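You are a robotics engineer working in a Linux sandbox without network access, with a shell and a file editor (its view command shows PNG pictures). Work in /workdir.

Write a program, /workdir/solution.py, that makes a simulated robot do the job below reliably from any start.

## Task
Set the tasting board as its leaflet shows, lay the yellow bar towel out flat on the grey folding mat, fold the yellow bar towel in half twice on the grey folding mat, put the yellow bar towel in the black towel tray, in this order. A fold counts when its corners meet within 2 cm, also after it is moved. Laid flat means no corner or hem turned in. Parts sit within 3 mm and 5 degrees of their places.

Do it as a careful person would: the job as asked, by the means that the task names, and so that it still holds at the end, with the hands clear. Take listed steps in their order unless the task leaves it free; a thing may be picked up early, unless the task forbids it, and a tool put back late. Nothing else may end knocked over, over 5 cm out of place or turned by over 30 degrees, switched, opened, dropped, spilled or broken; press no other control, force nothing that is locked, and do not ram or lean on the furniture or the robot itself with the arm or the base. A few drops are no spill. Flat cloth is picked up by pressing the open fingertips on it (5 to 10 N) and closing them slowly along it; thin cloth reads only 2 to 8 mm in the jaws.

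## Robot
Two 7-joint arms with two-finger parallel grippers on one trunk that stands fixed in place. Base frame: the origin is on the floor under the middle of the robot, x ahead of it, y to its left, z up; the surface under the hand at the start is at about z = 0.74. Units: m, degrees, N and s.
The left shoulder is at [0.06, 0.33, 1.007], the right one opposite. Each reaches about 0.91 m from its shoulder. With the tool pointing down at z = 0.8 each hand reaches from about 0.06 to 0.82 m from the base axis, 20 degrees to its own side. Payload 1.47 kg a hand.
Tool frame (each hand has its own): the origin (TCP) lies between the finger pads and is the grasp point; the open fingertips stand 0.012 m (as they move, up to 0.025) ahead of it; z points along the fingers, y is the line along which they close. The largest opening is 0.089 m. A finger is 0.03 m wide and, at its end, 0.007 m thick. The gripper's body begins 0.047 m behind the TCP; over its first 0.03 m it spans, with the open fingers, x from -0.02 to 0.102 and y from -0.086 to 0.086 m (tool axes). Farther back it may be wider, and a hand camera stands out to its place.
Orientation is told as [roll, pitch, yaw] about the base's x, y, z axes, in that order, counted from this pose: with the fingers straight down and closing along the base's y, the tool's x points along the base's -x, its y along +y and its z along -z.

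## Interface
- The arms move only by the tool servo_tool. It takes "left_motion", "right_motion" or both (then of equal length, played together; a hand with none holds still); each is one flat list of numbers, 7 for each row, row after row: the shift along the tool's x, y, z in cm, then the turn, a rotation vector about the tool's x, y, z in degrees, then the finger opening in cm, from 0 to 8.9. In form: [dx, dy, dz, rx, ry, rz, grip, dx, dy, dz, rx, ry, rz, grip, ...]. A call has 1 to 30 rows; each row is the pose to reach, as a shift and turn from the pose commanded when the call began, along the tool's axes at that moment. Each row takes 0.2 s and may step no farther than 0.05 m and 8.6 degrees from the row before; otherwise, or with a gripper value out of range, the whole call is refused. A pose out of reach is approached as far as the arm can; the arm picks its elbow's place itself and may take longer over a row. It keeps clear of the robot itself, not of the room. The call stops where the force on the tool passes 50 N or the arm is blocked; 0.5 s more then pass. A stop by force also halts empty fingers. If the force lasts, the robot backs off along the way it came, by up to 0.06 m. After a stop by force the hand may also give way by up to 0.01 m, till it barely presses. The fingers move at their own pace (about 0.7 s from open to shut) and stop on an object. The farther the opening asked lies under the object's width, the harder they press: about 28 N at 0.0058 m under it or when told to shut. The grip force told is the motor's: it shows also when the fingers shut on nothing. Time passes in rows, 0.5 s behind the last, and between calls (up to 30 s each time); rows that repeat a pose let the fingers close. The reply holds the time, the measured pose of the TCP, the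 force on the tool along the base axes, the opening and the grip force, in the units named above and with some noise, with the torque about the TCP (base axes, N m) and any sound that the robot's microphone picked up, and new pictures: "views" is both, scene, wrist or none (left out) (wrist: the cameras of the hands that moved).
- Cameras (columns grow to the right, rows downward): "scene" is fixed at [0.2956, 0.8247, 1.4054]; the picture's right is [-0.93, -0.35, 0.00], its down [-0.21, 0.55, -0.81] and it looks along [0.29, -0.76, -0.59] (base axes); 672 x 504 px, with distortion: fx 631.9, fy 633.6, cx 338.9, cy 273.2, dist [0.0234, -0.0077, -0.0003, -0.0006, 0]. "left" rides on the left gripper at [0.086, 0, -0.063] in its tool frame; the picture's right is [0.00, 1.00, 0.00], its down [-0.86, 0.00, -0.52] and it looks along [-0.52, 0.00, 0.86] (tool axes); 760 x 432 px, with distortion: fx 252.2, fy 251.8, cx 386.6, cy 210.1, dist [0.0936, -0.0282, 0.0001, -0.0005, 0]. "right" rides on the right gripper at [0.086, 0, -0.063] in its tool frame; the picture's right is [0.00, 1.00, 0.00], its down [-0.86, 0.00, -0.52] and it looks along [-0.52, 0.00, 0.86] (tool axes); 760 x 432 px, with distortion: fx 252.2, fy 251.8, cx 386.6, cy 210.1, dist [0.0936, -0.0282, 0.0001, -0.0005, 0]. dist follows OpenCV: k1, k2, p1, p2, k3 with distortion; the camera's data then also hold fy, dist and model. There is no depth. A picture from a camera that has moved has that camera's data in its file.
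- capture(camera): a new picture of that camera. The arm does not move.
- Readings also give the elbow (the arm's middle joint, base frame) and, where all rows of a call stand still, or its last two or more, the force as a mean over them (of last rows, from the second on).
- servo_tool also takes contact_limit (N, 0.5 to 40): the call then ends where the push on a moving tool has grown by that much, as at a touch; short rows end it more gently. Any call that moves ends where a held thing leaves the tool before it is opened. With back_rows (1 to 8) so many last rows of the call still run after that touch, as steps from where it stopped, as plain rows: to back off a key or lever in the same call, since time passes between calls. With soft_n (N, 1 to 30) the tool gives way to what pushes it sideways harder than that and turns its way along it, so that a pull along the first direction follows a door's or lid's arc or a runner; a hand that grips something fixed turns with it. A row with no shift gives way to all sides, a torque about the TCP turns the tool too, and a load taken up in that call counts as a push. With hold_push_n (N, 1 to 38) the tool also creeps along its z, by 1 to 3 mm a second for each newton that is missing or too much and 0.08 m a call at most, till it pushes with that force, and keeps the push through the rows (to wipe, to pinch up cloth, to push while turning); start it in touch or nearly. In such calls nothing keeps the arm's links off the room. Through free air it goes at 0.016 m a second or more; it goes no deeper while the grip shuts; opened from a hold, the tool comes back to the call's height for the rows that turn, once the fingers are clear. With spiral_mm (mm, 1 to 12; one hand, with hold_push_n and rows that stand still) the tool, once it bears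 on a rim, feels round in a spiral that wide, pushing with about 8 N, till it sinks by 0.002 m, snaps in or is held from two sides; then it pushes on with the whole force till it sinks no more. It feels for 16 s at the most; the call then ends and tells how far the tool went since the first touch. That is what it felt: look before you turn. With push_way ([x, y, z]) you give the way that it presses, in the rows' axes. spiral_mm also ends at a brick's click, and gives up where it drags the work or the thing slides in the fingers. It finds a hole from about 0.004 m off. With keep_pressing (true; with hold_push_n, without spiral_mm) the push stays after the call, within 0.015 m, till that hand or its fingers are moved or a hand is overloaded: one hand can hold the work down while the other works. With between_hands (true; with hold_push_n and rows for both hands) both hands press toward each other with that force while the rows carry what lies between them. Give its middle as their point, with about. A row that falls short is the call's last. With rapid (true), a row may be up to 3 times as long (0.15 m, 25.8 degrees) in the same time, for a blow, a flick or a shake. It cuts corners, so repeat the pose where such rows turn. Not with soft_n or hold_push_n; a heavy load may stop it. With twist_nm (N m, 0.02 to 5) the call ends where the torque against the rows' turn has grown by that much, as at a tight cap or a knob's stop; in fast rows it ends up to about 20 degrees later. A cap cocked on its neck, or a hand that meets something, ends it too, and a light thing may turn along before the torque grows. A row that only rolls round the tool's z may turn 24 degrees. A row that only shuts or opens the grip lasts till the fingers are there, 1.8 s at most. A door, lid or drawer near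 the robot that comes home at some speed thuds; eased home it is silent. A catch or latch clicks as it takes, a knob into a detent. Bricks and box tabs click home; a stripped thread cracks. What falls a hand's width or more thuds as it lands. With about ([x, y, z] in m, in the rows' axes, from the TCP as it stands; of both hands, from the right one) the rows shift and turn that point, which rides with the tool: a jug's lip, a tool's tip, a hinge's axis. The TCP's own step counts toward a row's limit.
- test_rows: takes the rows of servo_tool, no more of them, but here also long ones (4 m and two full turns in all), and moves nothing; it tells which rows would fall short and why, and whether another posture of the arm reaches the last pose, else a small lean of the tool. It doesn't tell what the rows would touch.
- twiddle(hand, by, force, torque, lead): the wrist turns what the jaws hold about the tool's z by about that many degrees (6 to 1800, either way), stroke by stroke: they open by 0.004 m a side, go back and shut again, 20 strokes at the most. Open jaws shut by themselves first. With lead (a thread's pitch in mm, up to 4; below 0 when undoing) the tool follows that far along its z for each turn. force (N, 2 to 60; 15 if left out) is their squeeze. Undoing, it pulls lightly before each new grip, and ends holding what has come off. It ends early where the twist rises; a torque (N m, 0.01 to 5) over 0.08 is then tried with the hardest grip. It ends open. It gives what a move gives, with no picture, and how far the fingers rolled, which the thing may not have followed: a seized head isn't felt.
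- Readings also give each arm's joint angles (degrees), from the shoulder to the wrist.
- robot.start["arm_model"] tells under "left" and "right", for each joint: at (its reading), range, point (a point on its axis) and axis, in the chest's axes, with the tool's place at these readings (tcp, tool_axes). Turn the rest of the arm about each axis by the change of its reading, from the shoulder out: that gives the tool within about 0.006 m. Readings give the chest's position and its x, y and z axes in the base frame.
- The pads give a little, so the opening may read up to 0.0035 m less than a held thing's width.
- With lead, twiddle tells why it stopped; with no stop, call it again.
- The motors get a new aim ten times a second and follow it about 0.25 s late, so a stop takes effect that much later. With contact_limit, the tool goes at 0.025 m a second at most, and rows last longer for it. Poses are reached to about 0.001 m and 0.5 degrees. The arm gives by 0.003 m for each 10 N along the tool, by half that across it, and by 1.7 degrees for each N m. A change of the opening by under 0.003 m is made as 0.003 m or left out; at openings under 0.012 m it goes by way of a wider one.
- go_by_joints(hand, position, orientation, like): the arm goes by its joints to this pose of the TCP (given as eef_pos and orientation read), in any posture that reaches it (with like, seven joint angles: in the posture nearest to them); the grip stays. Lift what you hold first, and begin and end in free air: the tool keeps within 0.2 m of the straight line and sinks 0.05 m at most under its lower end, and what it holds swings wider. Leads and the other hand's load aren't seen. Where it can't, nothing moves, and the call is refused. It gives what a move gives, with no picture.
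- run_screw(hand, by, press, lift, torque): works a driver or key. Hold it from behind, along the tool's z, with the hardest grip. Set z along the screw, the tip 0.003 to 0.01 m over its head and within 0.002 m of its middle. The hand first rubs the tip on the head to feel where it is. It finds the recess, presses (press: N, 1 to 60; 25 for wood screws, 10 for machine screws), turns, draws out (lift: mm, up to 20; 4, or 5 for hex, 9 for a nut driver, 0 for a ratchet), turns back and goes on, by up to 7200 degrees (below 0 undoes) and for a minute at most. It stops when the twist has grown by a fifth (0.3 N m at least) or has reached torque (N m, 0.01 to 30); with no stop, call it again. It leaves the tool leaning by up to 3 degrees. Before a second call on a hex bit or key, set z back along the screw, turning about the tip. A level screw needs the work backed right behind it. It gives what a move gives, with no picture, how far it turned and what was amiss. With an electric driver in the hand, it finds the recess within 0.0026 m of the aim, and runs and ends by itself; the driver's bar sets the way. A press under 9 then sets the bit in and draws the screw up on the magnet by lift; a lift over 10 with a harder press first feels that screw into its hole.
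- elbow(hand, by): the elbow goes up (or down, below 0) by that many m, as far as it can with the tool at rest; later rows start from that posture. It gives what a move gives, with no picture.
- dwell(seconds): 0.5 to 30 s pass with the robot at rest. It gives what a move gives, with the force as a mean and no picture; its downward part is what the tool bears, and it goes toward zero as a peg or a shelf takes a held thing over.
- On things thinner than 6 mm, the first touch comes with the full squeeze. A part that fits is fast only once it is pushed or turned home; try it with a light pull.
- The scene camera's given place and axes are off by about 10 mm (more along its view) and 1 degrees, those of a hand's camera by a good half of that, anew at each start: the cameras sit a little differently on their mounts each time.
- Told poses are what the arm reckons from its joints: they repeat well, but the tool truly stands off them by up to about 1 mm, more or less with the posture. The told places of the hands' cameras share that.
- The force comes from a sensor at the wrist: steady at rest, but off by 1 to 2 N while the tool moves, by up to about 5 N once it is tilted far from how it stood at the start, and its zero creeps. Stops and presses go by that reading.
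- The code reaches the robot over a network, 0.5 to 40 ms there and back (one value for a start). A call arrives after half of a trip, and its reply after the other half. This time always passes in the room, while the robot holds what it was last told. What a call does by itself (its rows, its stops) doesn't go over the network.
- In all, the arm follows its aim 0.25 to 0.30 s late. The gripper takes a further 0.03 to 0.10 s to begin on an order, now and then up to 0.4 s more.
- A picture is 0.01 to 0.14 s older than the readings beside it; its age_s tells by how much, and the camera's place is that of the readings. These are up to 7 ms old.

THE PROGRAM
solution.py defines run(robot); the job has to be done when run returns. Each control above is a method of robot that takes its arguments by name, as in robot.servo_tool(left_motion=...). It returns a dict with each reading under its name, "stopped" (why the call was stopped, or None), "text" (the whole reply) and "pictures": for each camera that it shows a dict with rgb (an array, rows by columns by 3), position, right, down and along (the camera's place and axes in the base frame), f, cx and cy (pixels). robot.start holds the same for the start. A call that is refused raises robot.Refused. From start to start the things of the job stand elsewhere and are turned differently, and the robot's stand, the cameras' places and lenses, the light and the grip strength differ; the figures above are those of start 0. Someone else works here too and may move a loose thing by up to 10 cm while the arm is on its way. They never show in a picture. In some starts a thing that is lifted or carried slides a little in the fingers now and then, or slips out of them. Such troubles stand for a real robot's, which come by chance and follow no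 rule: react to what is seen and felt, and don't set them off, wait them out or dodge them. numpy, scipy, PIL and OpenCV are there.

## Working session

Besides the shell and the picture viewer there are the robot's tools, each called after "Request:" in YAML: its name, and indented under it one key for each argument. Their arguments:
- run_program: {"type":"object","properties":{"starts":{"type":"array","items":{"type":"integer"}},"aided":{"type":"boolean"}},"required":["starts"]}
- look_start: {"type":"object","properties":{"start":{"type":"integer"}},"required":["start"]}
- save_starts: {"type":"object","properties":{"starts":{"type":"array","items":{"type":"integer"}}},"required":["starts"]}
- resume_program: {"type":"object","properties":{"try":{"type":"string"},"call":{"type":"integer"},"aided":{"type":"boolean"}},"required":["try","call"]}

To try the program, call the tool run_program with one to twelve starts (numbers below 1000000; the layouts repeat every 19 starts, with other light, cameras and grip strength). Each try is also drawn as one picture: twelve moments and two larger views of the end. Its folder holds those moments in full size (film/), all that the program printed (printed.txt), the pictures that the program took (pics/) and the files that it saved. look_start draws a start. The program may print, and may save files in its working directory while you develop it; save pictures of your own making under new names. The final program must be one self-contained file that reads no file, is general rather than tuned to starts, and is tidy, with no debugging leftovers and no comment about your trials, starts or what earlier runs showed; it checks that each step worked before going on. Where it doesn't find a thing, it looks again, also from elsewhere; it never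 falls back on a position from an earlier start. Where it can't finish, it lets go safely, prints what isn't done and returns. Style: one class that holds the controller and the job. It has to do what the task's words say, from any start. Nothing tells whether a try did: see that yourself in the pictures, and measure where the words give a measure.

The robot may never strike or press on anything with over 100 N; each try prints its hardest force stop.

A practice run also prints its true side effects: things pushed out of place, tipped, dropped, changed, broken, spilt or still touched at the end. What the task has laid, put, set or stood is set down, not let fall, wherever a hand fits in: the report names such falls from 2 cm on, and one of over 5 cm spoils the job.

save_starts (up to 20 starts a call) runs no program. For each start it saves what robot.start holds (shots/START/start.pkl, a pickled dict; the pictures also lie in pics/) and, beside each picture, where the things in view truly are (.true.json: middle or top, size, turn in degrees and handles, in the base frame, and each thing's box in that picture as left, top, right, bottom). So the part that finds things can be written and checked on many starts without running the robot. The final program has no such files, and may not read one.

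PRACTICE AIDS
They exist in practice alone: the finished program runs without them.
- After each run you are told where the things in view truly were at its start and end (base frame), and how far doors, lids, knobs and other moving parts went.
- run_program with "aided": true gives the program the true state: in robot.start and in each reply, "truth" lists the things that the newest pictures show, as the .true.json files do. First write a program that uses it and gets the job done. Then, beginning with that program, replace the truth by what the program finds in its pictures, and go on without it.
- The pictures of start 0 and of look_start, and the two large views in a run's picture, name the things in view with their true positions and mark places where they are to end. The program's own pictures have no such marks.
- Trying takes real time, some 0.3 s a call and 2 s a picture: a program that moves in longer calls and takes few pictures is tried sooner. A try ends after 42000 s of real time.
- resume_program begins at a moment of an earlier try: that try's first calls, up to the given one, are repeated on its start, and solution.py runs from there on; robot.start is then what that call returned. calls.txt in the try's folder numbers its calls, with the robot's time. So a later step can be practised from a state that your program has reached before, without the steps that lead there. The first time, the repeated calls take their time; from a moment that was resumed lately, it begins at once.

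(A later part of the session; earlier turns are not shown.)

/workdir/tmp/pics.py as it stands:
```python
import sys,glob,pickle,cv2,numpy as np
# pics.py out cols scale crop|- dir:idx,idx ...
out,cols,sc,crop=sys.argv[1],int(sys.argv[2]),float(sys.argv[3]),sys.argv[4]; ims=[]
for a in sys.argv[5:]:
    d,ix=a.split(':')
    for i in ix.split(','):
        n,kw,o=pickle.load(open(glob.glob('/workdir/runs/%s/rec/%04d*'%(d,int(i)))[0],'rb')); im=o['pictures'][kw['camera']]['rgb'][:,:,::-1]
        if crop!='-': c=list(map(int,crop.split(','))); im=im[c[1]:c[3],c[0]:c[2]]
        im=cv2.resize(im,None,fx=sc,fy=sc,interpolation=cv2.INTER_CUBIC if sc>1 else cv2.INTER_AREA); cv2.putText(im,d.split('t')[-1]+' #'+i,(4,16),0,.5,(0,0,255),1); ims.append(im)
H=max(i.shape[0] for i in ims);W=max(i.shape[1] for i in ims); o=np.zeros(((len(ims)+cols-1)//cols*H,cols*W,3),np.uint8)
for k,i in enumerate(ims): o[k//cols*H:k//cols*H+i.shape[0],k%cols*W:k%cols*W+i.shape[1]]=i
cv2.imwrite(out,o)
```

Request:
run_program:
  starts: [266,272,273,275,276,281]
  aided: true

```text
start 266: the program ran to its end; ended at 512 s after 300 calls; force stops 0; side effects: none; picture: runs/025_start266/film.png
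truly, at the start (base frame, m): tasting board middle [0.52, 0.165, 0.752], turned -94.0 degrees; orange tasting cup middle [0.397, 0.114, 0.766], turned 87.0 degrees; orange name sign middle [0.336, 0.132, 0.78], turned -95.0 degrees; green tasting cup middle [0.402, 0.278, 0.766], turned 32.0 degrees; green name sign middle [0.297, 0.345, 0.78], turned 101.0 degrees; purple tasting cup middle [0.405, 0.195, 0.766], turned 90.0 degrees; purple name sign middle [0.54, 0.342, 0.78], turned 102.0 degrees; cocoa shaker middle [0.329, 0.018, 0.769], turned 163.0 degrees; yellow bar towel middle [0.714, -0.174, 0.745], its own corners [[0.669, 0.013, 0.741], [0.736, -0.127, 0.743], [0.731, -0.258, 0.744], [0.666, -0.054, 0.742]], 44% lying open; grey folding mat top [0.47, -0.25, 0.74], turned 90.0 degrees; black towel tray inside top [0.72, 0.205, 0.744], turned 90.0 degrees; black towel tray middle [0.72, 0.205, 0.752], turned -90.0 degrees
truly, at the end (base frame, m): tasting board middle [0.52, 0.165, 0.752], turned -94.0 degrees; orange tasting cup middle [0.509, 0.254, 0.778], turned 43.0 degrees; orange name sign middle [0.564, 0.249, 0.789], turned -94.0 degrees; green tasting cup middle [0.503, 0.188, 0.778], turned -22.0 degrees; green name sign middle [0.558, 0.184, 0.789], turned 86.0 degrees; purple tasting cup middle [0.499, 0.122, 0.778], turned 15.0 degrees; purple name sign middle [0.553, 0.119, 0.789], turned 85.0 degrees; cocoa shaker middle [0.539, 0.057, 0.781], turned 119.0 degrees; yellow bar towel middle [0.556, -0.352, 0.747], its own corners [[0.546, -0.147, 0.745], [0.655, -0.359, 0.741], [0.509, -0.44, 0.741], [0.567, -0.25, 0.741]], 34% lying open; grey folding mat top [0.47, -0.25, 0.74], turned 90.0 degrees; black towel tray inside top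 [0.72, 0.205, 0.744], turned 90.0 degrees; orange t-shirt middle [0.46, -0.655, 0.749], its own corners (two of the hem, then the upper outer ends) [[0.488, -0.639, 0.748], [0.566, -0.561, 0.755], [0.54, -0.879, 0.741], [0.561, -0.588, 0.748]], the middle of its top edge [0.584, -0.624, 0.742], 46% lying open; folded orange t-shirt middle [0.76, -0.774, 0.771], turned -89.0 degrees; folded orange t-shirt middle [0.77, -0.77, 0.75], turned -91.0 degrees
Not done: the towel does not lie flat

start 272: the program ran to its end; ended at 584 s after 322 calls; force stops 0; side effects: none; picture: runs/025_start272/film.png
truly, at the start (base frame, m): tasting board middle [0.515, 0.138, 0.752], turned -86.0 degrees; orange tasting cup middle [0.405, 0.16, 0.766], turned 90.0 degrees; orange name sign middle [0.317, 0.201, 0.78], turned 88.0 degrees; green tasting cup middle [0.399, 0.271, 0.766], turned 36.0 degrees; green name sign middle [0.315, 0.119, 0.78], turned -28.0 degrees; purple tasting cup middle [0.337, 0.366, 0.766], turned 32.0 degrees; purple name sign middle [0.382, 0.072, 0.78], turned 135.0 degrees; cocoa shaker middle [0.328, 0.055, 0.769], turned 174.0 degrees; yellow bar towel middle [0.711, -0.095, 0.744], its own corners [[0.67, 0.093, 0.741], [0.736, -0.049, 0.743], [0.727, -0.177, 0.743], [0.666, 0.026, 0.742]], 44% lying open; grey folding mat top [0.47, -0.2, 0.74], turned 90.0 degrees; black towel tray inside top [0.72, 0.255, 0.744], turned 90.0 degrees; black towel tray middle [0.72, 0.255, 0.752], turned -90.0 degrees
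truly, at the end (base frame, m): tasting board middle [0.515, 0.138, 0.752], turned -86.0 degrees; orange tasting cup middle [0.491, 0.225, 0.778], turned 35.0 degrees; orange name sign middle [0.546, 0.229, 0.789], turned 94.0 degrees; green tasting cup middle [0.496, 0.16, 0.778], turned -41.0 degrees; green name sign middle [0.55, 0.164, 0.789], turned -86.0 degrees; purple tasting cup middle [0.499, 0.093, 0.778], turned -64.0 degrees; purple name sign middle [0.555, 0.097, 0.789], turned 94.0 degrees; cocoa shaker middle [0.55, 0.035, 0.781], turned 137.0 degrees; yellow bar towel middle [0.545, -0.165, 0.751], its own corners [[0.656, -0.155, 0.766], [0.434, -0.161, 0.753], [0.606, -0.132, 0.741], [0.582, -0.169, 0.76]], 28% lying open; grey folding mat top [0.47, -0.2, 0.74], turned 90.0 degrees; black towel tray inside top [0.72, 0.255, 0.744], turned 90.0 degrees; orange t-shirt middle [0.46, -0.605, 0.749], its own corners (two of the hem, then the upper outer ends) [[0.488, -0.589, 0.748], [0.566, -0.511, 0.755], [0.54, -0.829, 0.741], [0.561, -0.538, 0.748]], the middle of its top edge [0.584, -0.574, 0.742], 46% lying open; black towel tray middle [0.72, 0.255, 0.752], turned -90.0 degrees
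Not done: the towel does not lie flat

start 273: the program ran to its end; ended at 486 s after 285 calls; force stops 0; side effects: none; picture: runs/025_start273/film.png
truly, at the start (base frame, m): tasting board middle [0.421, 0.279, 0.752], turned -91.0 degrees; orange tasting cup middle [0.309, 0.239, 0.766], turned 108.0 degrees; orange name sign middle [0.333, 0.335, 0.78], turned -93.0 degrees; green tasting cup middle [0.313, 0.411, 0.766], turned 69.0 degrees; green name sign middle [0.232, 0.25, 0.78], turned 50.0 degrees; purple tasting cup middle [0.257, 0.324, 0.766], turned 100.0 degrees; purple name sign middle [0.232, 0.141, 0.78], turned 171.0 degrees; cocoa shaker middle [0.306, 0.132, 0.769], turned -51.0 degrees; yellow bar towel middle [0.601, -0.068, 0.744], its own corners [[0.566, 0.121, 0.741], [0.628, -0.02, 0.743], [0.617, -0.151, 0.744], [0.56, 0.055, 0.742]], 44% lying open; grey folding mat top [0.37, -0.15, 0.74], turned 90.0 degrees; black towel tray inside top [0.62, 0.305, 0.744], turned 90.0 degrees; black towel tray middle [0.62, 0.305, 0.752], turned -90.0 degrees
truly, at the end (base frame, m): tasting board middle [0.421, 0.279, 0.752], turned -91.0 degrees; orange tasting cup middle [0.404, 0.368, 0.778], turned -142.0 degrees; orange name sign middle [0.459, 0.368, 0.789], turned -91.0 degrees; green tasting cup middle [0.403, 0.303, 0.778], turned -42.0 degrees; green name sign middle [0.458, 0.301, 0.789], turned -91.0 degrees; purple tasting cup middle [0.403, 0.237, 0.778], turned 9.0 degrees; purple name sign middle [0.457, 0.235, 0.789], turned 89.0 degrees; cocoa shaker middle [0.448, 0.174, 0.781], turned -102.0 degrees; yellow bar towel middle [0.622, 0.271, 0.753], its own corners [[0.68, 0.263, 0.75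], [0.65, 0.175, 0.745], [0.703, 0.196, 0.745], [0.663, 0.186, 0.745]], 25% lying open; grey folding mat top [0.37, -0.15, 0.74], turned 90.0 degrees; black towel tray inside top [0.62, 0.305, 0.744], turned 90.0 degrees; orange t-shirt middle [0.36, -0.555, 0.749], its own corners (two of the hem, then the upper outer ends) [[0.388, -0.539, 0.748], [0.466, -0.461, 0.755], [0.44, -0.779, 0.741], [0.461, -0.488, 0.748]], the middle of its top edge [0.484, -0.524, 0.742], 46% lying open

start 275: the program ran to its end; ended at 700 s after 399 calls; force stops 0; side effects: none; picture: runs/025_start275/film.png
truly, at the start (base frame, m): tasting board middle [0.518, 0.248, 0.752], turned -92.0 degrees; orange tasting cup middle [0.353, 0.201, 0.766], turned -138.0 degrees; orange name sign middle [0.346, 0.299, 0.78], turned -169.0 degrees; green tasting cup middle [0.313, 0.466, 0.766], turned -25.0 degrees; green name sign middle [0.413, 0.378, 0.78], turned 6.0 degrees; purple tasting cup middle [0.333, 0.362, 0.766], turned 90.0 degrees; purple name sign middle [0.432, 0.468, 0.78], turned -89.0 degrees; cocoa shaker middle [0.423, 0.198, 0.769], turned 157.0 degrees; yellow bar towel middle [0.701, -0.027, 0.744], its own corners [[0.671, 0.163, 0.741], [0.722, 0.019, 0.743], [0.711, -0.111, 0.744], [0.661, 0.096, 0.742]], 44% lying open; grey folding mat top [0.47, -0.1, 0.74], turned 90.0 degrees; black towel tray inside top [0.72, 0.355, 0.744], turned 90.0 degrees; black towel tray middle [0.72, 0.355, 0.752], turned -90.0 degrees
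truly, at the end (base frame, m): tasting board middle [0.518, 0.248, 0.752], turned -92.0 degrees; orange tasting cup middle [0.502, 0.337, 0.778], turned -30.0 degrees; orange name sign middle [0.557, 0.335, 0.789], turned -92.0 degrees; green tasting cup middle [0.5, 0.271, 0.778], turned -144.0 degrees; green name sign middle [0.555, 0.27, 0.789], turned -92.0 degrees; purple tasting cup middle [0.498, 0.206, 0.778], turned -12.0 degrees; purple name sign middle [0.553, 0.203, 0.789], turned -92.0 degrees; cocoa shaker middle [0.542, 0.142, 0.781], turned 85.0 degrees; yellow bar towel middle [0.479, -0.143, 0.748], its own corners [[0.555, 0.058, 0.741], [0.562, -0.136, 0.741], [0.393, -0.283, 0.741], [0.476, -0.042, 0.741]], 37% lying open; grey folding mat top [0.47, -0.1, 0.74], turned 90.0 degrees; black towel tray inside top [0.72, 0.355, 0.744], turned 90.0 degrees; orange t-shirt middle [0.46, -0.505, 0.749], its own corners (two of the hem, then the upper outer ends) [[0.488, -0.49, 0.748], [0.566, -0.411, 0.755], [0.54, -0.73, 0.741], [0.561, -0.438, 0.748]], the middle of its top edge [0.584, -0.475, 0.742], 46% lying open; black towel tray middle [0.72, 0.355, 0.752], turned -90.0 degrees
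Not done: the towel does not lie flat

start 276: the program ran to its end; ended at 512 s after 287 calls; force stops 0; side effects: none; picture: runs/025_start276/film.png
truly, at the start (base frame, m): tasting board middle [0.486, 0.293, 0.752], turned -89.0 degrees; orange tasting cup middle [0.341, 0.262, 0.766], turned 4.0 degrees; orange name sign middle [0.287, 0.498, 0.78], turned -151.0 degrees; green tasting cup middle [0.387, 0.455, 0.766], turned 87.0 degrees; green name sign middle [0.279, 0.342, 0.78], turned -30.0 degrees; purple tasting cup middle [0.381, 0.348, 0.766], turned 175.0 degrees; purple name sign middle [0.312, 0.405, 0.78], turned -96.0 degrees; cocoa shaker middle [0.356, 0.18, 0.769], turned -150.0 degrees; yellow bar towel middle [0.679, -0.006, 0.745], its own corners [[0.632, 0.179, 0.741], [0.7, 0.043, 0.743], [0.699, -0.086, 0.743], [0.629, 0.113, 0.742]], 43% lying open; grey folding mat top [0.42, -0.1, 0.74], turned 90.0 degrees; black towel tray inside top [0.67, 0.355, 0.744], turned 90.0 degrees; black towel tray middle [0.67, 0.355, 0.752], turned -90.0 degrees
truly, at the end (base frame, m): tasting board middle [0.486, 0.293, 0.752], turned -89.0 degrees; orange tasting cup middle [0.466, 0.381, 0.778], turned 105.0 degrees; orange name sign middle [0.52, 0.382, 0.789], turned -89.0 degrees; green tasting cup middle [0.468, 0.316, 0.778], turned -21.0 degrees; green name sign middle [0.522, 0.316, 0.789], turned -89.0 degrees; purple tasting cup middle [0.469, 0.25, 0.778], turned 87.0 degrees; purple name sign middle [0.523, 0.25, 0.789], turned 91.0 degrees; cocoa shaker middle [0.516, 0.188, 0.781], turned 152.0 degrees; yellow bar towel middle [0.491, -0.157, 0.747], its own corners [[0.45, 0.046, 0.752],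 [0.623, -0.148, 0.752], [0.491, -0.189, 0.741], [0.468, -0.052, 0.741]], 34% lying open; grey folding mat top [0.42, -0.1, 0.74], turned 90.0 degrees; black towel tray inside top [0.67, 0.355, 0.744], turned 90.0 degrees; orange t-shirt middle [0.41, -0.505, 0.749], its own corners (two of the hem, then the upper outer ends) [[0.438, -0.49, 0.748], [0.516, -0.411, 0.755], [0.49, -0.73, 0.741], [0.511, -0.438, 0.748]], the middle of its top edge [0.534, -0.475, 0.742], 46% lying open
Not done: the towel does not lie flat

start 281: the program crashed; ended at 407 s after 236 calls; force stops 0; side effects: none; picture: runs/025_start281/film.png
truly, at the start (base frame, m): tasting board middle [0.427, 0.114, 0.752], turned 83.0 degrees; orange tasting cup middle [0.428, 0.308, 0.766], turned -7.0 degrees; orange name sign middle [0.234, 0.349, 0.78], turned -15.0 degrees; green tasting cup middle [0.41, 0.382, 0.766], turned -86.0 degrees; green name sign middle [0.223, 0.194, 0.78], turned -130.0 degrees; purple tasting cup middle [0.265, 0.286, 0.766], turned 77.0 degrees; purple name sign middle [0.267, 0.117, 0.78], turned 54.0 degrees; cocoa shaker middle [0.35, 0.406, 0.769], turned -18.0 degrees; yellow bar towel middle [0.656, -0.049, 0.744], its own corners [[0.609, 0.137, 0.741], [0.68, 0.001, 0.743], [0.676, -0.13, 0.743], [0.607, 0.07, 0.742]], 44% lying open; grey folding mat top [0.37, -0.15, 0.74], turned 90.0 degrees; black towel tray inside top [0.62, 0.305, 0.744], turned 90.0 degrees; black towel tray middle [0.62, 0.305, 0.752], turned -90.0 degrees
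truly, at the end (base frame, m): tasting board middle [0.437, 0.154, 0.752], turned 79.0 degrees; orange tasting cup middle [0.437, 0.064, 0.778], turned -69.0 degrees; orange name sign middle [0.385, 0.074, 0.789], turned -101.0 degrees; green tasting cup middle [0.45, 0.128, 0.778], turned 161.0 degrees; green name sign middle [0.396, 0.139, 0.789], turned -100.0 degrees; purple tasting cup middle [0.463, 0.192, 0.778], turned -14.0 degrees; purple name sign middle [0.409, 0.203, 0.789], turned 79.0 degrees; cocoa shaker middle [0.429, 0.262, 0.781], turned -129.0 degrees; yellow bar towel middle [0.464, -0.177, 0.741], its own corners [[0.256, -0.045, 0.741], [0.263, -0.305, 0.756], [0.66, -0.305, 0.744], [0.668, -0.036, 0.742]], 99% lying open; grey folding mat top [0.37, -0.15, 0.74], turned 90.0 degrees; black towel tray inside top [0.62, 0.305, 0.744], turned 90.0 degrees; folded orange t-shirt middle [0.66, -0.674, 0.771], turned -89.0 degrees; folded orange t-shirt middle [0.67, -0.67, 0.75], turned -91.0 degrees; orange t-shirt middle [0.36, -0.555, 0.749], its own corners (two of the hem, then the upper outer ends) [[0.388, -0.539, 0.748], [0.466, -0.461, 0.755], [0.44, -0.779, 0.741], [0.461, -0.488, 0.748]], the middle of its top edge [0.484, -0.524, 0.742], 46% lying open
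Traceback (most recent call last):
  File "solution.py", line 3, in run
    def run(robot): dbg.launch(robot)
                    ~~~~~~~~~~^^^^^^^
  File "/workdir/dev/dbg.py", line 27, in launch
    else: g['run'](Rec(robot))
          ~~~~~~~~^^^^^^^^^^^^
  File "main.py", line 1348, in run
    Job(robot).run()
    ~~~~~~~~~~~~~~^^
  File "main.py", line 1342, in run
    self.do_towel()
    ~~~~~~~~~~~~~^^
  File "main.py", line 1328, in do_towel
    chart = self.lay_out()
  File "main.py", line 1239, in lay_out
    if self.take_pair(pair, {hand: yaws[hand][0] for hand in HANDS}):
       ~~~~~~~~~~~~~~^^^^^^^^^^^^^^^^^^^^^^^^^^^^^^^^^^^^^^^^^^^^^^^
  File "main.py", line 1252, in take_pair
    if not self.take_corner(LEFT, pair[LEFT], yaws[LEFT]):
           ~~~~~~~~~~~~~~~~^^^^^^^^^^^^^^^^^^^^^^^^^^^^^^
  File "main.py", line 1107, in take_corner
    if self.pinch(hand, tips[0], inward, yaw, depth) > 0.0016:
       ~~~~~~~~~~^^^^^^^^^^^^^^^^^^^^^^^^^^^^^^^^^^^
  File "main.py", line 1078, in pinch
    self.play({hand: [(fingers(width, up), width) for width in widths]}, hold_push_n=force)
    ~~~~~~~~~^^^^^^^^^^^^^^^^^^^^^^^^^^^^^^^^^^^^^^^^^^^^^^^^^^^^^^^^^^^^^^^^^^^^^^^^^^^^^^
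  File "main.py", line 265, in play
    self.reading = self.robot.servo_tool(**motions, **options)
                   ~~~~~~~~~~~~~~~~~~~~~^^^^^^^^^^^^^^^^^^^^^^
  File "/workdir/dev/dbg.py", line 12, in f
    out=getattr(s.r,name)(**kw); s.save(name,kw,out)
Refused: row 1 steps farther than a row can; nothing moved
```

```bash
cd /workdir; cat > tmp/tl.sh <<'E'
# towel part of a log
for d in "$@"; do echo "== $d"; awk '/calibrate/{n++} n>=2' /workdir/runs/$d/log.txt | sed -e 's/np.float64//g; s/array//g; s/np.True_/T/g; s/np.False_/F/g; s/\([0-9]\.[0-9][0-9][0-9]\)[0-9]*/\1/g; s/  */ /g; s/, /,/g' | cut -c1-${W:-210} | head -${N:-60} | tail -n +${S:-1}; done
E
N=62 sh tmp/tl.sh 025_start273; N=26 sh tmp/tl.sh 025_start266
```

```text
== 025_start273
 t261 calibrate 0.679 [ 0.701 1.427 0.676 -0.307 -4.279 10.337]
#172 look right [[0.566,0.121,0.741],[0.628,-0.02,0.743],[0.617,-0.151,0.744],[0.56,0.055,0.742]] 0.765 0.44
 t266 flat? [ 0.567 0.121 0.739 -0.001 0.615 -0.244 0.505 0.003] blunt [-1.771 -0.787 1.18 38.836] misfit [ -59.085 -137.374 -0.052 -276.253 8.701]
 t266 corners [(([ 0.63 ,-0.017]),1.0),(([0.567,0.121]),0.94),(([ 0.709,-0.007]),0.55),(([0.535,0.012]),0.5),(([ 0.579,-0.112]),0.45)]
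 t266 pair short {'left': ((190.592),(225.0)),'right': ((-239.685),(-225.0))} {'left': {'tip': ([0.567,0.121]),'long': np.float32(-34.407),'short': (-124.407),'score': np.float32(0.942),'on top': F},'right': {'
#175 look left [[0.566,0.121,0.741],[0.628,-0.02,0.743],[0.617,-0.151,0.744],[0.56,0.055,0.742]] 0.765 0.44
 t272 corner left [0.567 0.121] [([0.568,0.121])]
 t279 pinch left up 1.24 w 2.5
#182 look right [[0.568,0.091,0.755],[0.629,-0.02,0.743],[0.617,-0.151,0.744],[0.562,0.055,0.745]] 0.766 0.43
 t285 corner right [ 0.63 -0.017] [([ 0.631,-0.02 ])]
 t292 pinch right up 2.54 w 3.1
 t303 taut 0.244 0.8
#199 look right [[0.26,0.003,0.741],[0.271,-0.246,0.76],[0.659,-0.265,0.743],[0.67,0.004,0.741]] 0.76 0.99
#201 look right [[0.26,0.003,0.741],[0.271,-0.246,0.76],[0.659,-0.265,0.743],[0.67,0.004,0.741]] 0.76 0.99
 t322 flat? [ 0.264 0.004 0.669 0.003 0.659 -0.262 0.269 -0.242] blunt [ 2.722 -1.519 1.309 2.765] misfit [ 134.495 -145.172 121.343 -164.303 -16.758]
 t322 corners [(([0.264,0.004]),0.95),(([0.669,0.003]),1.0),(([ 0.659,-0.262]),0.97),(([ 0.269,-0.242]),0.94)]
 t322 pair long {'left': ((135.788),(225.0)),'right': ((-135.725),(-45.0))} {'left': {'tip': ([0.669,0.003]),'long': 179.846,'short': -92.038,'score': (1.0),'on top': False},'right': {'tip': ([0.264,0.004]),'lo
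#204 look left [[0.26,0.003,0.741],[0.271,-0.246,0.76],[0.659,-0.265,0.743],[0.67,0.004,0.741]] 0.76 0.99
 t329 corner left [0.669 0.003] [([0.67 ,0.004])]
 t336 pinch left up 0.74 w 2.8
#210 look right [[0.262,0.006,0.741],[0.274,-0.244,0.76],[0.661,-0.265,0.743],[0.645,-0.018,0.741]] 0.76 0.97
 t338 corner right [0.264 0.004] [([0.265,0.009])]
 t346 pinch right up 0.94 w 1.9
 t355 taut 0.368 0.8
#221 !! ["right hand out of reach,approached as far as the arm can: row 4 (row 4: the arm would meet the robot's body; short by 0.006 m and 0.0 degrees)"]
#226 look right [[0.226,-0.356,0.741],[0.476,-0.343,0.76],[0.494,0.047,0.743],[0.227,0.054,0.742]] 0.76 1.0
 t373 flat? [ 0.229 0.053 0.495 0.047 0.484 -0.348 0.229 -0.351] blunt [2.029 2.029 6.271 1.33 ] misfit [ -3.903 -14.915 -15.053 -5.972 -8.741]
#229 look left [[0.226,-0.356,0.741],[0.476,-0.343,0.76],[0.494,0.047,0.743],[0.227,0.054,0.742]] 0.76 1.0
 t379 corner left [0.495 0.047] [([0.496,0.048])]
 t386 pinch left up 1.04 w 1.9
#235 look right [[0.225,-0.354,0.741],[0.477,-0.342,0.76],[0.47,0.023,0.752],[0.232,0.057,0.741]] 0.76 0.98
 t388 corner right [ 0.484 -0.348] [([ 0.495,-0.331])]
 t395 pinch right up 0.64 w 3.7
#241 look left [[0.2,-0.364,0.741],[0.264,-0.346,0.768],[0.246,0.031,0.753],[0.237,0.044,0.745]] 0.768 0.48
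#242 look right [[0.2,-0.364,0.741],[0.264,-0.346,0.768],[0.246,0.03,0.753],[0.237,0.044,0.745]] 0.768 0.48
 t400 landed 0.003 0.004
#249 look right [[0.201,-0.365,0.741],[0.234,-0.367,0.742],[0.211,0.028,0.741],[0.24,0.043,0.742]] 0.759 0.53
 t415 FOLD1 [ 5.355 3.416 6.841 -22.537 -1.041]
#251 look right [[0.201,-0.365,0.741],[0.234,-0.367,0.742],[0.211,0.028,0.741],[0.24,0.043,0.742]] 0.759 0.53
 t426 pinch right up 1.99 w 4.0
#256 look right [[0.223,-0.356,0.745],[0.236,-0.329,0.767],[0.21,0.022,0.741],[0.24,0.038,0.742]] 0.776 0.48
#258 look right [[0.251,-0.048,0.746],[0.243,-0.006,0.775],[0.206,0.027,0.741],[0.24,0.042,0.742]] 0.783 0.25
#264 look right [[0.21,-0.011,0.76],[0.251,0.056,0.762],[0.203,0.025,0.741],[0.239,0.042,0.741]] 0.776 0.26
 t441 FOLD2 [ 14.688 -18.215 3.832 -34.189 10.813]
#266 look left [[0.21,-0.011,0.76],[0.251,0.056,0.762],[0.203,0.025,0.741],[0.239,0.042,0.741]] 0.776 0.26
#268 look left [[0.21,-0.011,0.76],[0.251,0.056,0.762],[0.203,0.025,0.741],[0.239,0.042,0.741]] 0.776 0.26
 t459 pinch left up 2.9 w 7.1
#273 look left [[0.222,-0.061,0.751],[0.26,-0.002,0.741],[0.223,0.005,0.751],[0.242,-0.016,0.746]] 0.793 0.2
#276 look left [[0.673,0.472,0.981],[0.645,0.416,0.958],[0.684,0.401,0.98],[0.662,0.421,0.972]] 1.019 0.08
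#278 look left [[0.676,0.283,0.761],[0.646,0.241,0.745],[0.685,0.215,0.761],[0.661,0.235,0.753]] 0.8 0.2
#284 look left [[0.68,0.263,0.75],[0.65,0.175,0.745],[0.703,0.196,0.745],[0.663,0.186,0.745]] 0.786 0.25
 t484 TRAY [ 7.303 -32.747 0.06 -6.197 11.654]
== 025_start266
 t244 calibrate 0.889 [ 4.22 -0.47 -5.993 -2.434 -7.015 4.579]
#162 look right [[0.669,0.013,0.741],[0.736,-0.127,0.743],[0.731,-0.258,0.744],[0.666,-0.054,0.742]] 0.765 0.44
 t248 flat? [ 0.67 0.009 0.847 -0.103 0.738 -0.353 0.612 -0.115] blunt [-0.782 -0.549 0.424 44.57 ] misfit [ -59.871 -136.597 -0.221 -273.404 8.878]
 t248 corners [(([ 0.738,-0.126]),1.0),(([0.67 ,0.009]),0.89),(([ 0.642,-0.101]),0.46),(([ 0.845,-0.099]),0.39),(([ 0.739,-0.353]),0.34)]
 t259 pinch right up 2.54 w 4.0
#174 look right [[0.567,-0.05,0.741],[0.659,-0.198,0.743],[0.658,-0.331,0.743],[0.578,-0.115,0.742]] 0.768 0.46
 t272 flat? [ 0.567 -0.053 0.761 -0.131 0.696 -0.399 0.622 -0.366] blunt [-0.567 -0.567 -0.567 44.706] misfit [ -60.83 -134.229 -188.443 -92.153 24.636]
 t272 corners [(([ 0.695,-0.399]),1.0),(([ 0.568,-0.053]),0.94),(([ 0.538,-0.204]),0.47),(([ 0.76,-0.13]),0.41),(([ 0.664,-0.183]),0.41)]
 t272 pair long {'left': ((204.593),(45.0)),'right': ((-151.276),(-225.0))} {'left': {'tip': ([ 0.568,-0.053]),'long': np.float32(-20.406),'short': (-110.406),'score': np.float32(0.944),'on top': F},'right': {'
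#177 look left [[0.567,-0.05,0.741],[0.659,-0.198,0.743],[0.658,-0.331,0.743],[0.578,-0.115,0.742]] 0.768 0.46
 t278 corner left [ 0.568 -0.053] [([ 0.568,-0.051])]
 t285 pinch left up 1.54 w 2.2
#183 look right [[0.579,-0.085,0.745],[0.66,-0.198,0.743],[0.657,-0.33,0.743],[0.58,-0.113,0.748]] 0.769 0.44
 t287 corner right [ 0.695 -0.399] [([ 0.692,-0.399])]
 t294 pinch right up 2.14 w 3.2
 t303 taut 0.356 0.75
#198 look right [[0.327,-0.097,0.756],[0.488,-0.269,0.741],[0.347,-0.385,0.742],[0.358,-0.188,0.741]] 0.775 0.34
#200 look right [[0.327,-0.097,0.756],[0.488,-0.269,0.741],[0.347,-0.385,0.742],[0.358,-0.188,0.741]] 0.775 0.34
#202 look right [[0.327,-0.097,0.756],[0.488,-0.269,0.741],[0.347,-0.385,0.742],[0.358,-0.188,0.741]] 0.775 0.34
 t327 flat? [ 0.313 -0.095 0.385 -0.149 0.356 -0.462 0.322 -0.447] blunt [ -2.167 108.865 38.104 11.893] misfit [-180.071 -96.103 -232.984 -57.731 26.875]
 t327 corners [(([ 0.44 ,-0.298]),0.43),(([ 0.439,-0.23 ]),0.41),(([ 0.384,-0.236]),0.33),(([ 0.376,-0.304]),0.31),(([ 0.344,-0.369]),0.31)]
 t338 pinch right up 1.14 w 2.9
#214 look right [[0.444,-0.097,0.756],[0.568,-0.284,0.741],[0.424,-0.384,0.742],[0.463,-0.191,0.741]] 0.775 0.34
#216 look right [[0.444,-0.097,0.756],[0.568,-0.284,0.741],[0.424,-0.384,0.742],[0.463,-0.191,0.741]] 0.775 0.34
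#218 look right [[0.444,-0.097,0.756],[0.568,-0.284,0.741],[0.424,-0.384,0.742],[0.463,-0.191,0.741]] 0.775 0.34
 t356 flat? [ 0.425 -0.093 0.451 -0.101 0.562 -0.332 0.418 -0.444] blunt [-2.182 14.758 57.204 2.753] misfit [-243.341 -153.279 -87.147 -59.233 2.471]
```

```bash
cd /workdir; for s in 272 275 276 281; do W=150 N=40 sh tmp/tl.sh 025_start$s | grep -v 'flat?\| corner ' | head -19; done; python tmp/pics.py tmp/a.png 3 .66 - 025_start266:162,174,202 025_start273:182,226,241,242,249,251,256,258,264
```

```text
== 025_start272
 t290 calibrate 0.868 [-1.526 -3.965 10.422 -1.458 -0.686 0.793]
#178 look right [[0.67,0.093,0.741],[0.736,-0.049,0.743],[0.727,-0.177,0.743],[0.666,0.026,0.742]] 0.766 0.44
 t295 corners [(([ 0.737,-0.047]),1.0),(([0.671,0.091]),0.86),(([ 0.818,-0.032]),0.55),(([ 0.688,-0.14 ]),0.45),(([ 0.641,-0.019]),0.44)]
 t305 pinch right up 2.74 w 5.5
#190 look right [[0.572,0.029,0.741],[0.667,-0.131,0.743],[0.656,-0.259,0.747],[0.579,-0.037,0.742]] 0.767 0.46
 t316 corners [(([ 0.698,-0.32 ]),1.0),(([0.585,0.025]),0.69),(([ 0.576,-0.114]),0.6),(([ 0.668,-0.125]),0.47),(([ 0.76 ,-0.048]),0.4)]
 t316 pair short {'left': ((130.710),(225.0)),'right': ((-333.864),(-225.0))} {'left': {'tip': ([ 0.576,-0.114]),'long': np.float32(-4.289),'short': (
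#193 look left [[0.572,0.029,0.741],[0.667,-0.131,0.743],[0.656,-0.259,0.747],[0.579,-0.037,0.742]] 0.767 0.46
 t330 pinch left up 1.44 w 3.2
#200 look right [[0.573,0.031,0.741],[0.658,-0.086,0.756],[0.65,-0.242,0.743],[0.582,-0.039,0.757]] 0.791 0.4
 t345 pinch right up 2.24 w 4.0
 t352 taut 0.226 1.15
#214 look right [[0.301,-0.148,0.741],[0.34,-0.116,0.763],[0.26,-0.198,0.601],[0.304,-0.098,0.741]] 0.779 0.22
 t371 corners [(([ 0.266,-0.143]),0.52),(([ 0.3 ,-0.237]),0.3),(([ 0.337,-0.238]),0.28),(([ 0.37 ,-0.242]),0.26),(([ 0.439,-0.203]),0.22)]
 t371 pair long {'left': ((81.206),(45.0)),'right': ((-180.975),(-225.0))} {'left': {'tip': ([ 0.266,-0.143]),'long': np.float32(-53.793),'short': (36
#217 look left [[0.301,-0.148,0.741],[0.34,-0.116,0.763],[0.26,-0.198,0.601],[0.304,-0.098,0.741]] 0.779 0.22
 t386 pinch left up 2.84 w 0.0
#227 look left [[0.295,-0.148,0.741],[0.314,-0.127,0.765],[0.273,-0.208,0.589],[0.301,-0.096,0.741]] 0.781 0.21
== 025_start275
 t354 calibrate 0.708 [ 3.645 3.806 7.015 1.68 -3.287 7.645]
#214 look right [[0.671,0.163,0.741],[0.722,0.019,0.743],[0.711,-0.111,0.744],[0.661,0.096,0.742]] 0.766 0.44
 t358 corners [(([0.725,0.022]),1.0),(([0.672,0.161]),0.97),(([0.612,0.007]),0.48),(([ 0.714,-0.205]),0.44),(([0.632,0.05 ]),0.37)]
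 t368 pinch right up 2.74 w 3.6
#226 look right [[0.575,0.099,0.741],[0.647,-0.059,0.743],[0.625,-0.207,0.744],[0.577,0.033,0.742]] 0.763 0.46
 t380 corners [(([ 0.665,-0.257]),1.0),(([ 0.567,-0.041]),0.84),(([0.577,0.097]),0.78),(([ 0.535,-0.061]),0.53),(([ 0.653,-0.04 ]),0.47)]
 t380 pair long {'left': ((200.021),(45.0)),'right': ((-157.831),(-225.0))} {'left': {'tip': ([0.577,0.097]),'long': np.float32(-24.978),'short': (-11
#229 look left [[0.575,0.099,0.741],[0.647,-0.059,0.743],[0.625,-0.207,0.744],[0.577,0.033,0.742]] 0.763 0.46
 t393 pinch left up 3.24 w 0.4
#239 look left [[0.576,0.094,0.741],[0.647,-0.059,0.743],[0.625,-0.207,0.744],[0.577,0.034,0.742]] 0.763 0.46
 t408 pinch left up 0.945 w 2.4
#245 look right [[0.589,0.055,0.75],[0.647,-0.059,0.743],[0.624,-0.207,0.744],[0.578,0.034,0.743]] 0.762 0.44
 t417 pinch right up 1.94 w 3.6
 t428 taut 0.368 1.0
#262 look right [[0.318,0.036,0.741],[0.477,-0.159,0.741],[0.336,-0.336,0.741],[0.374,-0.087,0.741]] 0.774 0.3
 t448 corners [(([ 0.438,-0.198]),0.54),(([ 0.374,-0.121]),0.53),(([ 0.446,-0.133]),0.48)]
 t448 pair short {'left': ((211.799),(225.0)),'right': ((-315.428),(-225.0))} {'left': {'tip': ([ 0.374,-0.121]),'long': np.float32(-13.200),'short': 
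#265 look left [[0.318,0.036,0.741],[0.477,-0.159,0.741],[0.336,-0.336,0.741],[0.374,-0.087,0.741]] 0.774 0.3
== 025_start276
 t264 calibrate 0.702 [-3.752 -3.511 0.542 10.853 -0.793 4.115]
#164 look right [[0.632,0.179,0.741],[0.7,0.043,0.743],[0.699,-0.086,0.743],[0.629,0.113,0.742]] 0.765 0.43
 t268 corners [(([0.7 ,0.043]),1.0),(([0.632,0.175]),0.86),(([0.776,0.058]),0.52),(([0.603,0.062]),0.41),(([ 0.657,-0.055]),0.36)]
 t279 pinch right up 2.64 w 3.5
#176 look right [[0.527,0.115,0.741],[0.622,-0.029,0.743],[0.631,-0.152,0.747],[0.54,0.052,0.742]] 0.769 0.46
 t292 corners [(([ 0.663,-0.229]),1.0),(([0.527,0.113]),0.94),(([ 0.538,-0.026]),0.69),(([ 0.623,-0.015]),0.61),(([ 0.504,-0.045]),0.54)]
 t292 pair long {'left': ((205.921),(45.0)),'right': ((-151.312),(-225.0))} {'left': {'tip': ([0.527,0.113]),'long': np.float32(-19.078),'short': (-10
#179 look left [[0.527,0.115,0.741],[0.622,-0.029,0.743],[0.631,-0.152,0.747],[0.54,0.052,0.742]] 0.769 0.46
 t304 pinch left up 2.04 w 2.5
#185 look right [[0.542,0.081,0.745],[0.623,-0.029,0.743],[0.63,-0.151,0.746],[0.548,0.052,0.76]] 0.77 0.44
 t314 pinch right up 2.14 w 3.2
 t323 taut 0.362 0.95
#201 look right [[0.267,0.055,0.747],[0.45,-0.135,0.748],[0.319,-0.187,0.741],[0.307,-0.045,0.741]] 0.77 0.31
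#203 look right [[0.267,0.055,0.747],[0.45,-0.135,0.748],[0.319,-0.187,0.741],[0.307,-0.045,0.741]] 0.77 0.31
 t344 corners []
 t355 pinch right up 1.44 w 3.2
#215 look right [[0.379,0.04,0.754],[0.534,-0.166,0.753],[0.4,-0.201,0.741],[0.396,-0.059,0.741]] 0.773 0.33
#217 look right [[0.379,0.04,0.754],[0.534,-0.166,0.753],[0.4,-0.201,0.741],[0.396,-0.059,0.741]] 0.773 0.33
== 025_start281
 t320 calibrate 0.895 [11.051 15.291 -2.814 -3.711 3.49 -0.849]
#192 look right [[0.609,0.137,0.741],[0.68,0.001,0.743],[0.676,-0.13,0.743],[0.607,0.07,0.742]] 0.765 0.44
 t325 corners [(([0.681,0.002]),1.0),(([0.61 ,0.134]),0.92),(([ 0.634,-0.097]),0.45),(([0.582,0.021]),0.4),(([0.551,0.023]),0.34)]
 t325 pair short {'left': ((193.734),(225.0)),'right': ((-235.750),(-225.0))} {'left': {'tip': ([0.61 ,0.134]),'long': np.float32(-31.265),'short': (-
#195 look left [[0.609,0.137,0.741],[0.68,0.001,0.743],[0.676,-0.13,0.743],[0.607,0.07,0.742]] 0.765 0.44
 t338 pinch left up 1.14 w 1.9
#202 look right [[0.613,0.108,0.758],[0.681,0.001,0.743],[0.676,-0.13,0.743],[0.611,0.07,0.754]] 0.769 0.43
 t351 pinch right up 2.74 w 3.0
 t362 taut 0.244 2.35
#219 look right [[0.256,-0.045,0.741],[0.263,-0.305,0.756],[0.66,-0.305,0.744],[0.668,-0.036,0.742]] 0.756 0.99
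#221 look right [[0.256,-0.045,0.741],[0.263,-0.305,0.756],[0.66,-0.305,0.744],[0.668,-0.036,0.742]] 0.756 0.99
 t381 corners [(([ 0.259,-0.043]),0.92),(([ 0.666,-0.038]),1.0),(([ 0.658,-0.304]),0.95),(([ 0.261,-0.307]),0.99)]
 t381 pair long {'left': ((135.435),(45.0)),'right': ((-133.528),(-225.0))} {'left': {'tip': ([ 0.261,-0.307]),'long': 0.403,'short': 90.341,'score': 
#222 !! ['left hand out of reach,approached as far as the arm can: row 20 (row 20: the arm would meet the other arm; short by 0.02 m and 2.0 degrees)'
#225 !! ['left hand out of reach,approached as far as the arm can: row 5 (row 5: the arm would meet the other arm; short by 0.017 m and 0.0 degrees)']
#229 !! ['left hand out of reach,approached as far as the arm can: row 2 (row 2: the arm would meet the other arm; short by 0.011 m and 0.0 degrees)']
#232 !! ['left hand out of reach,approached as far as the arm can: row 6 (row 6: the arm would meet the other arm; short by 0.031 m and 0.0 degrees)']
#233 look left [[0.256,-0.045,0.741],[0.263,-0.305,0.756],[0.66,-0.305,0.744],[0.668,-0.036,0.742]] 0.756 0.99
```

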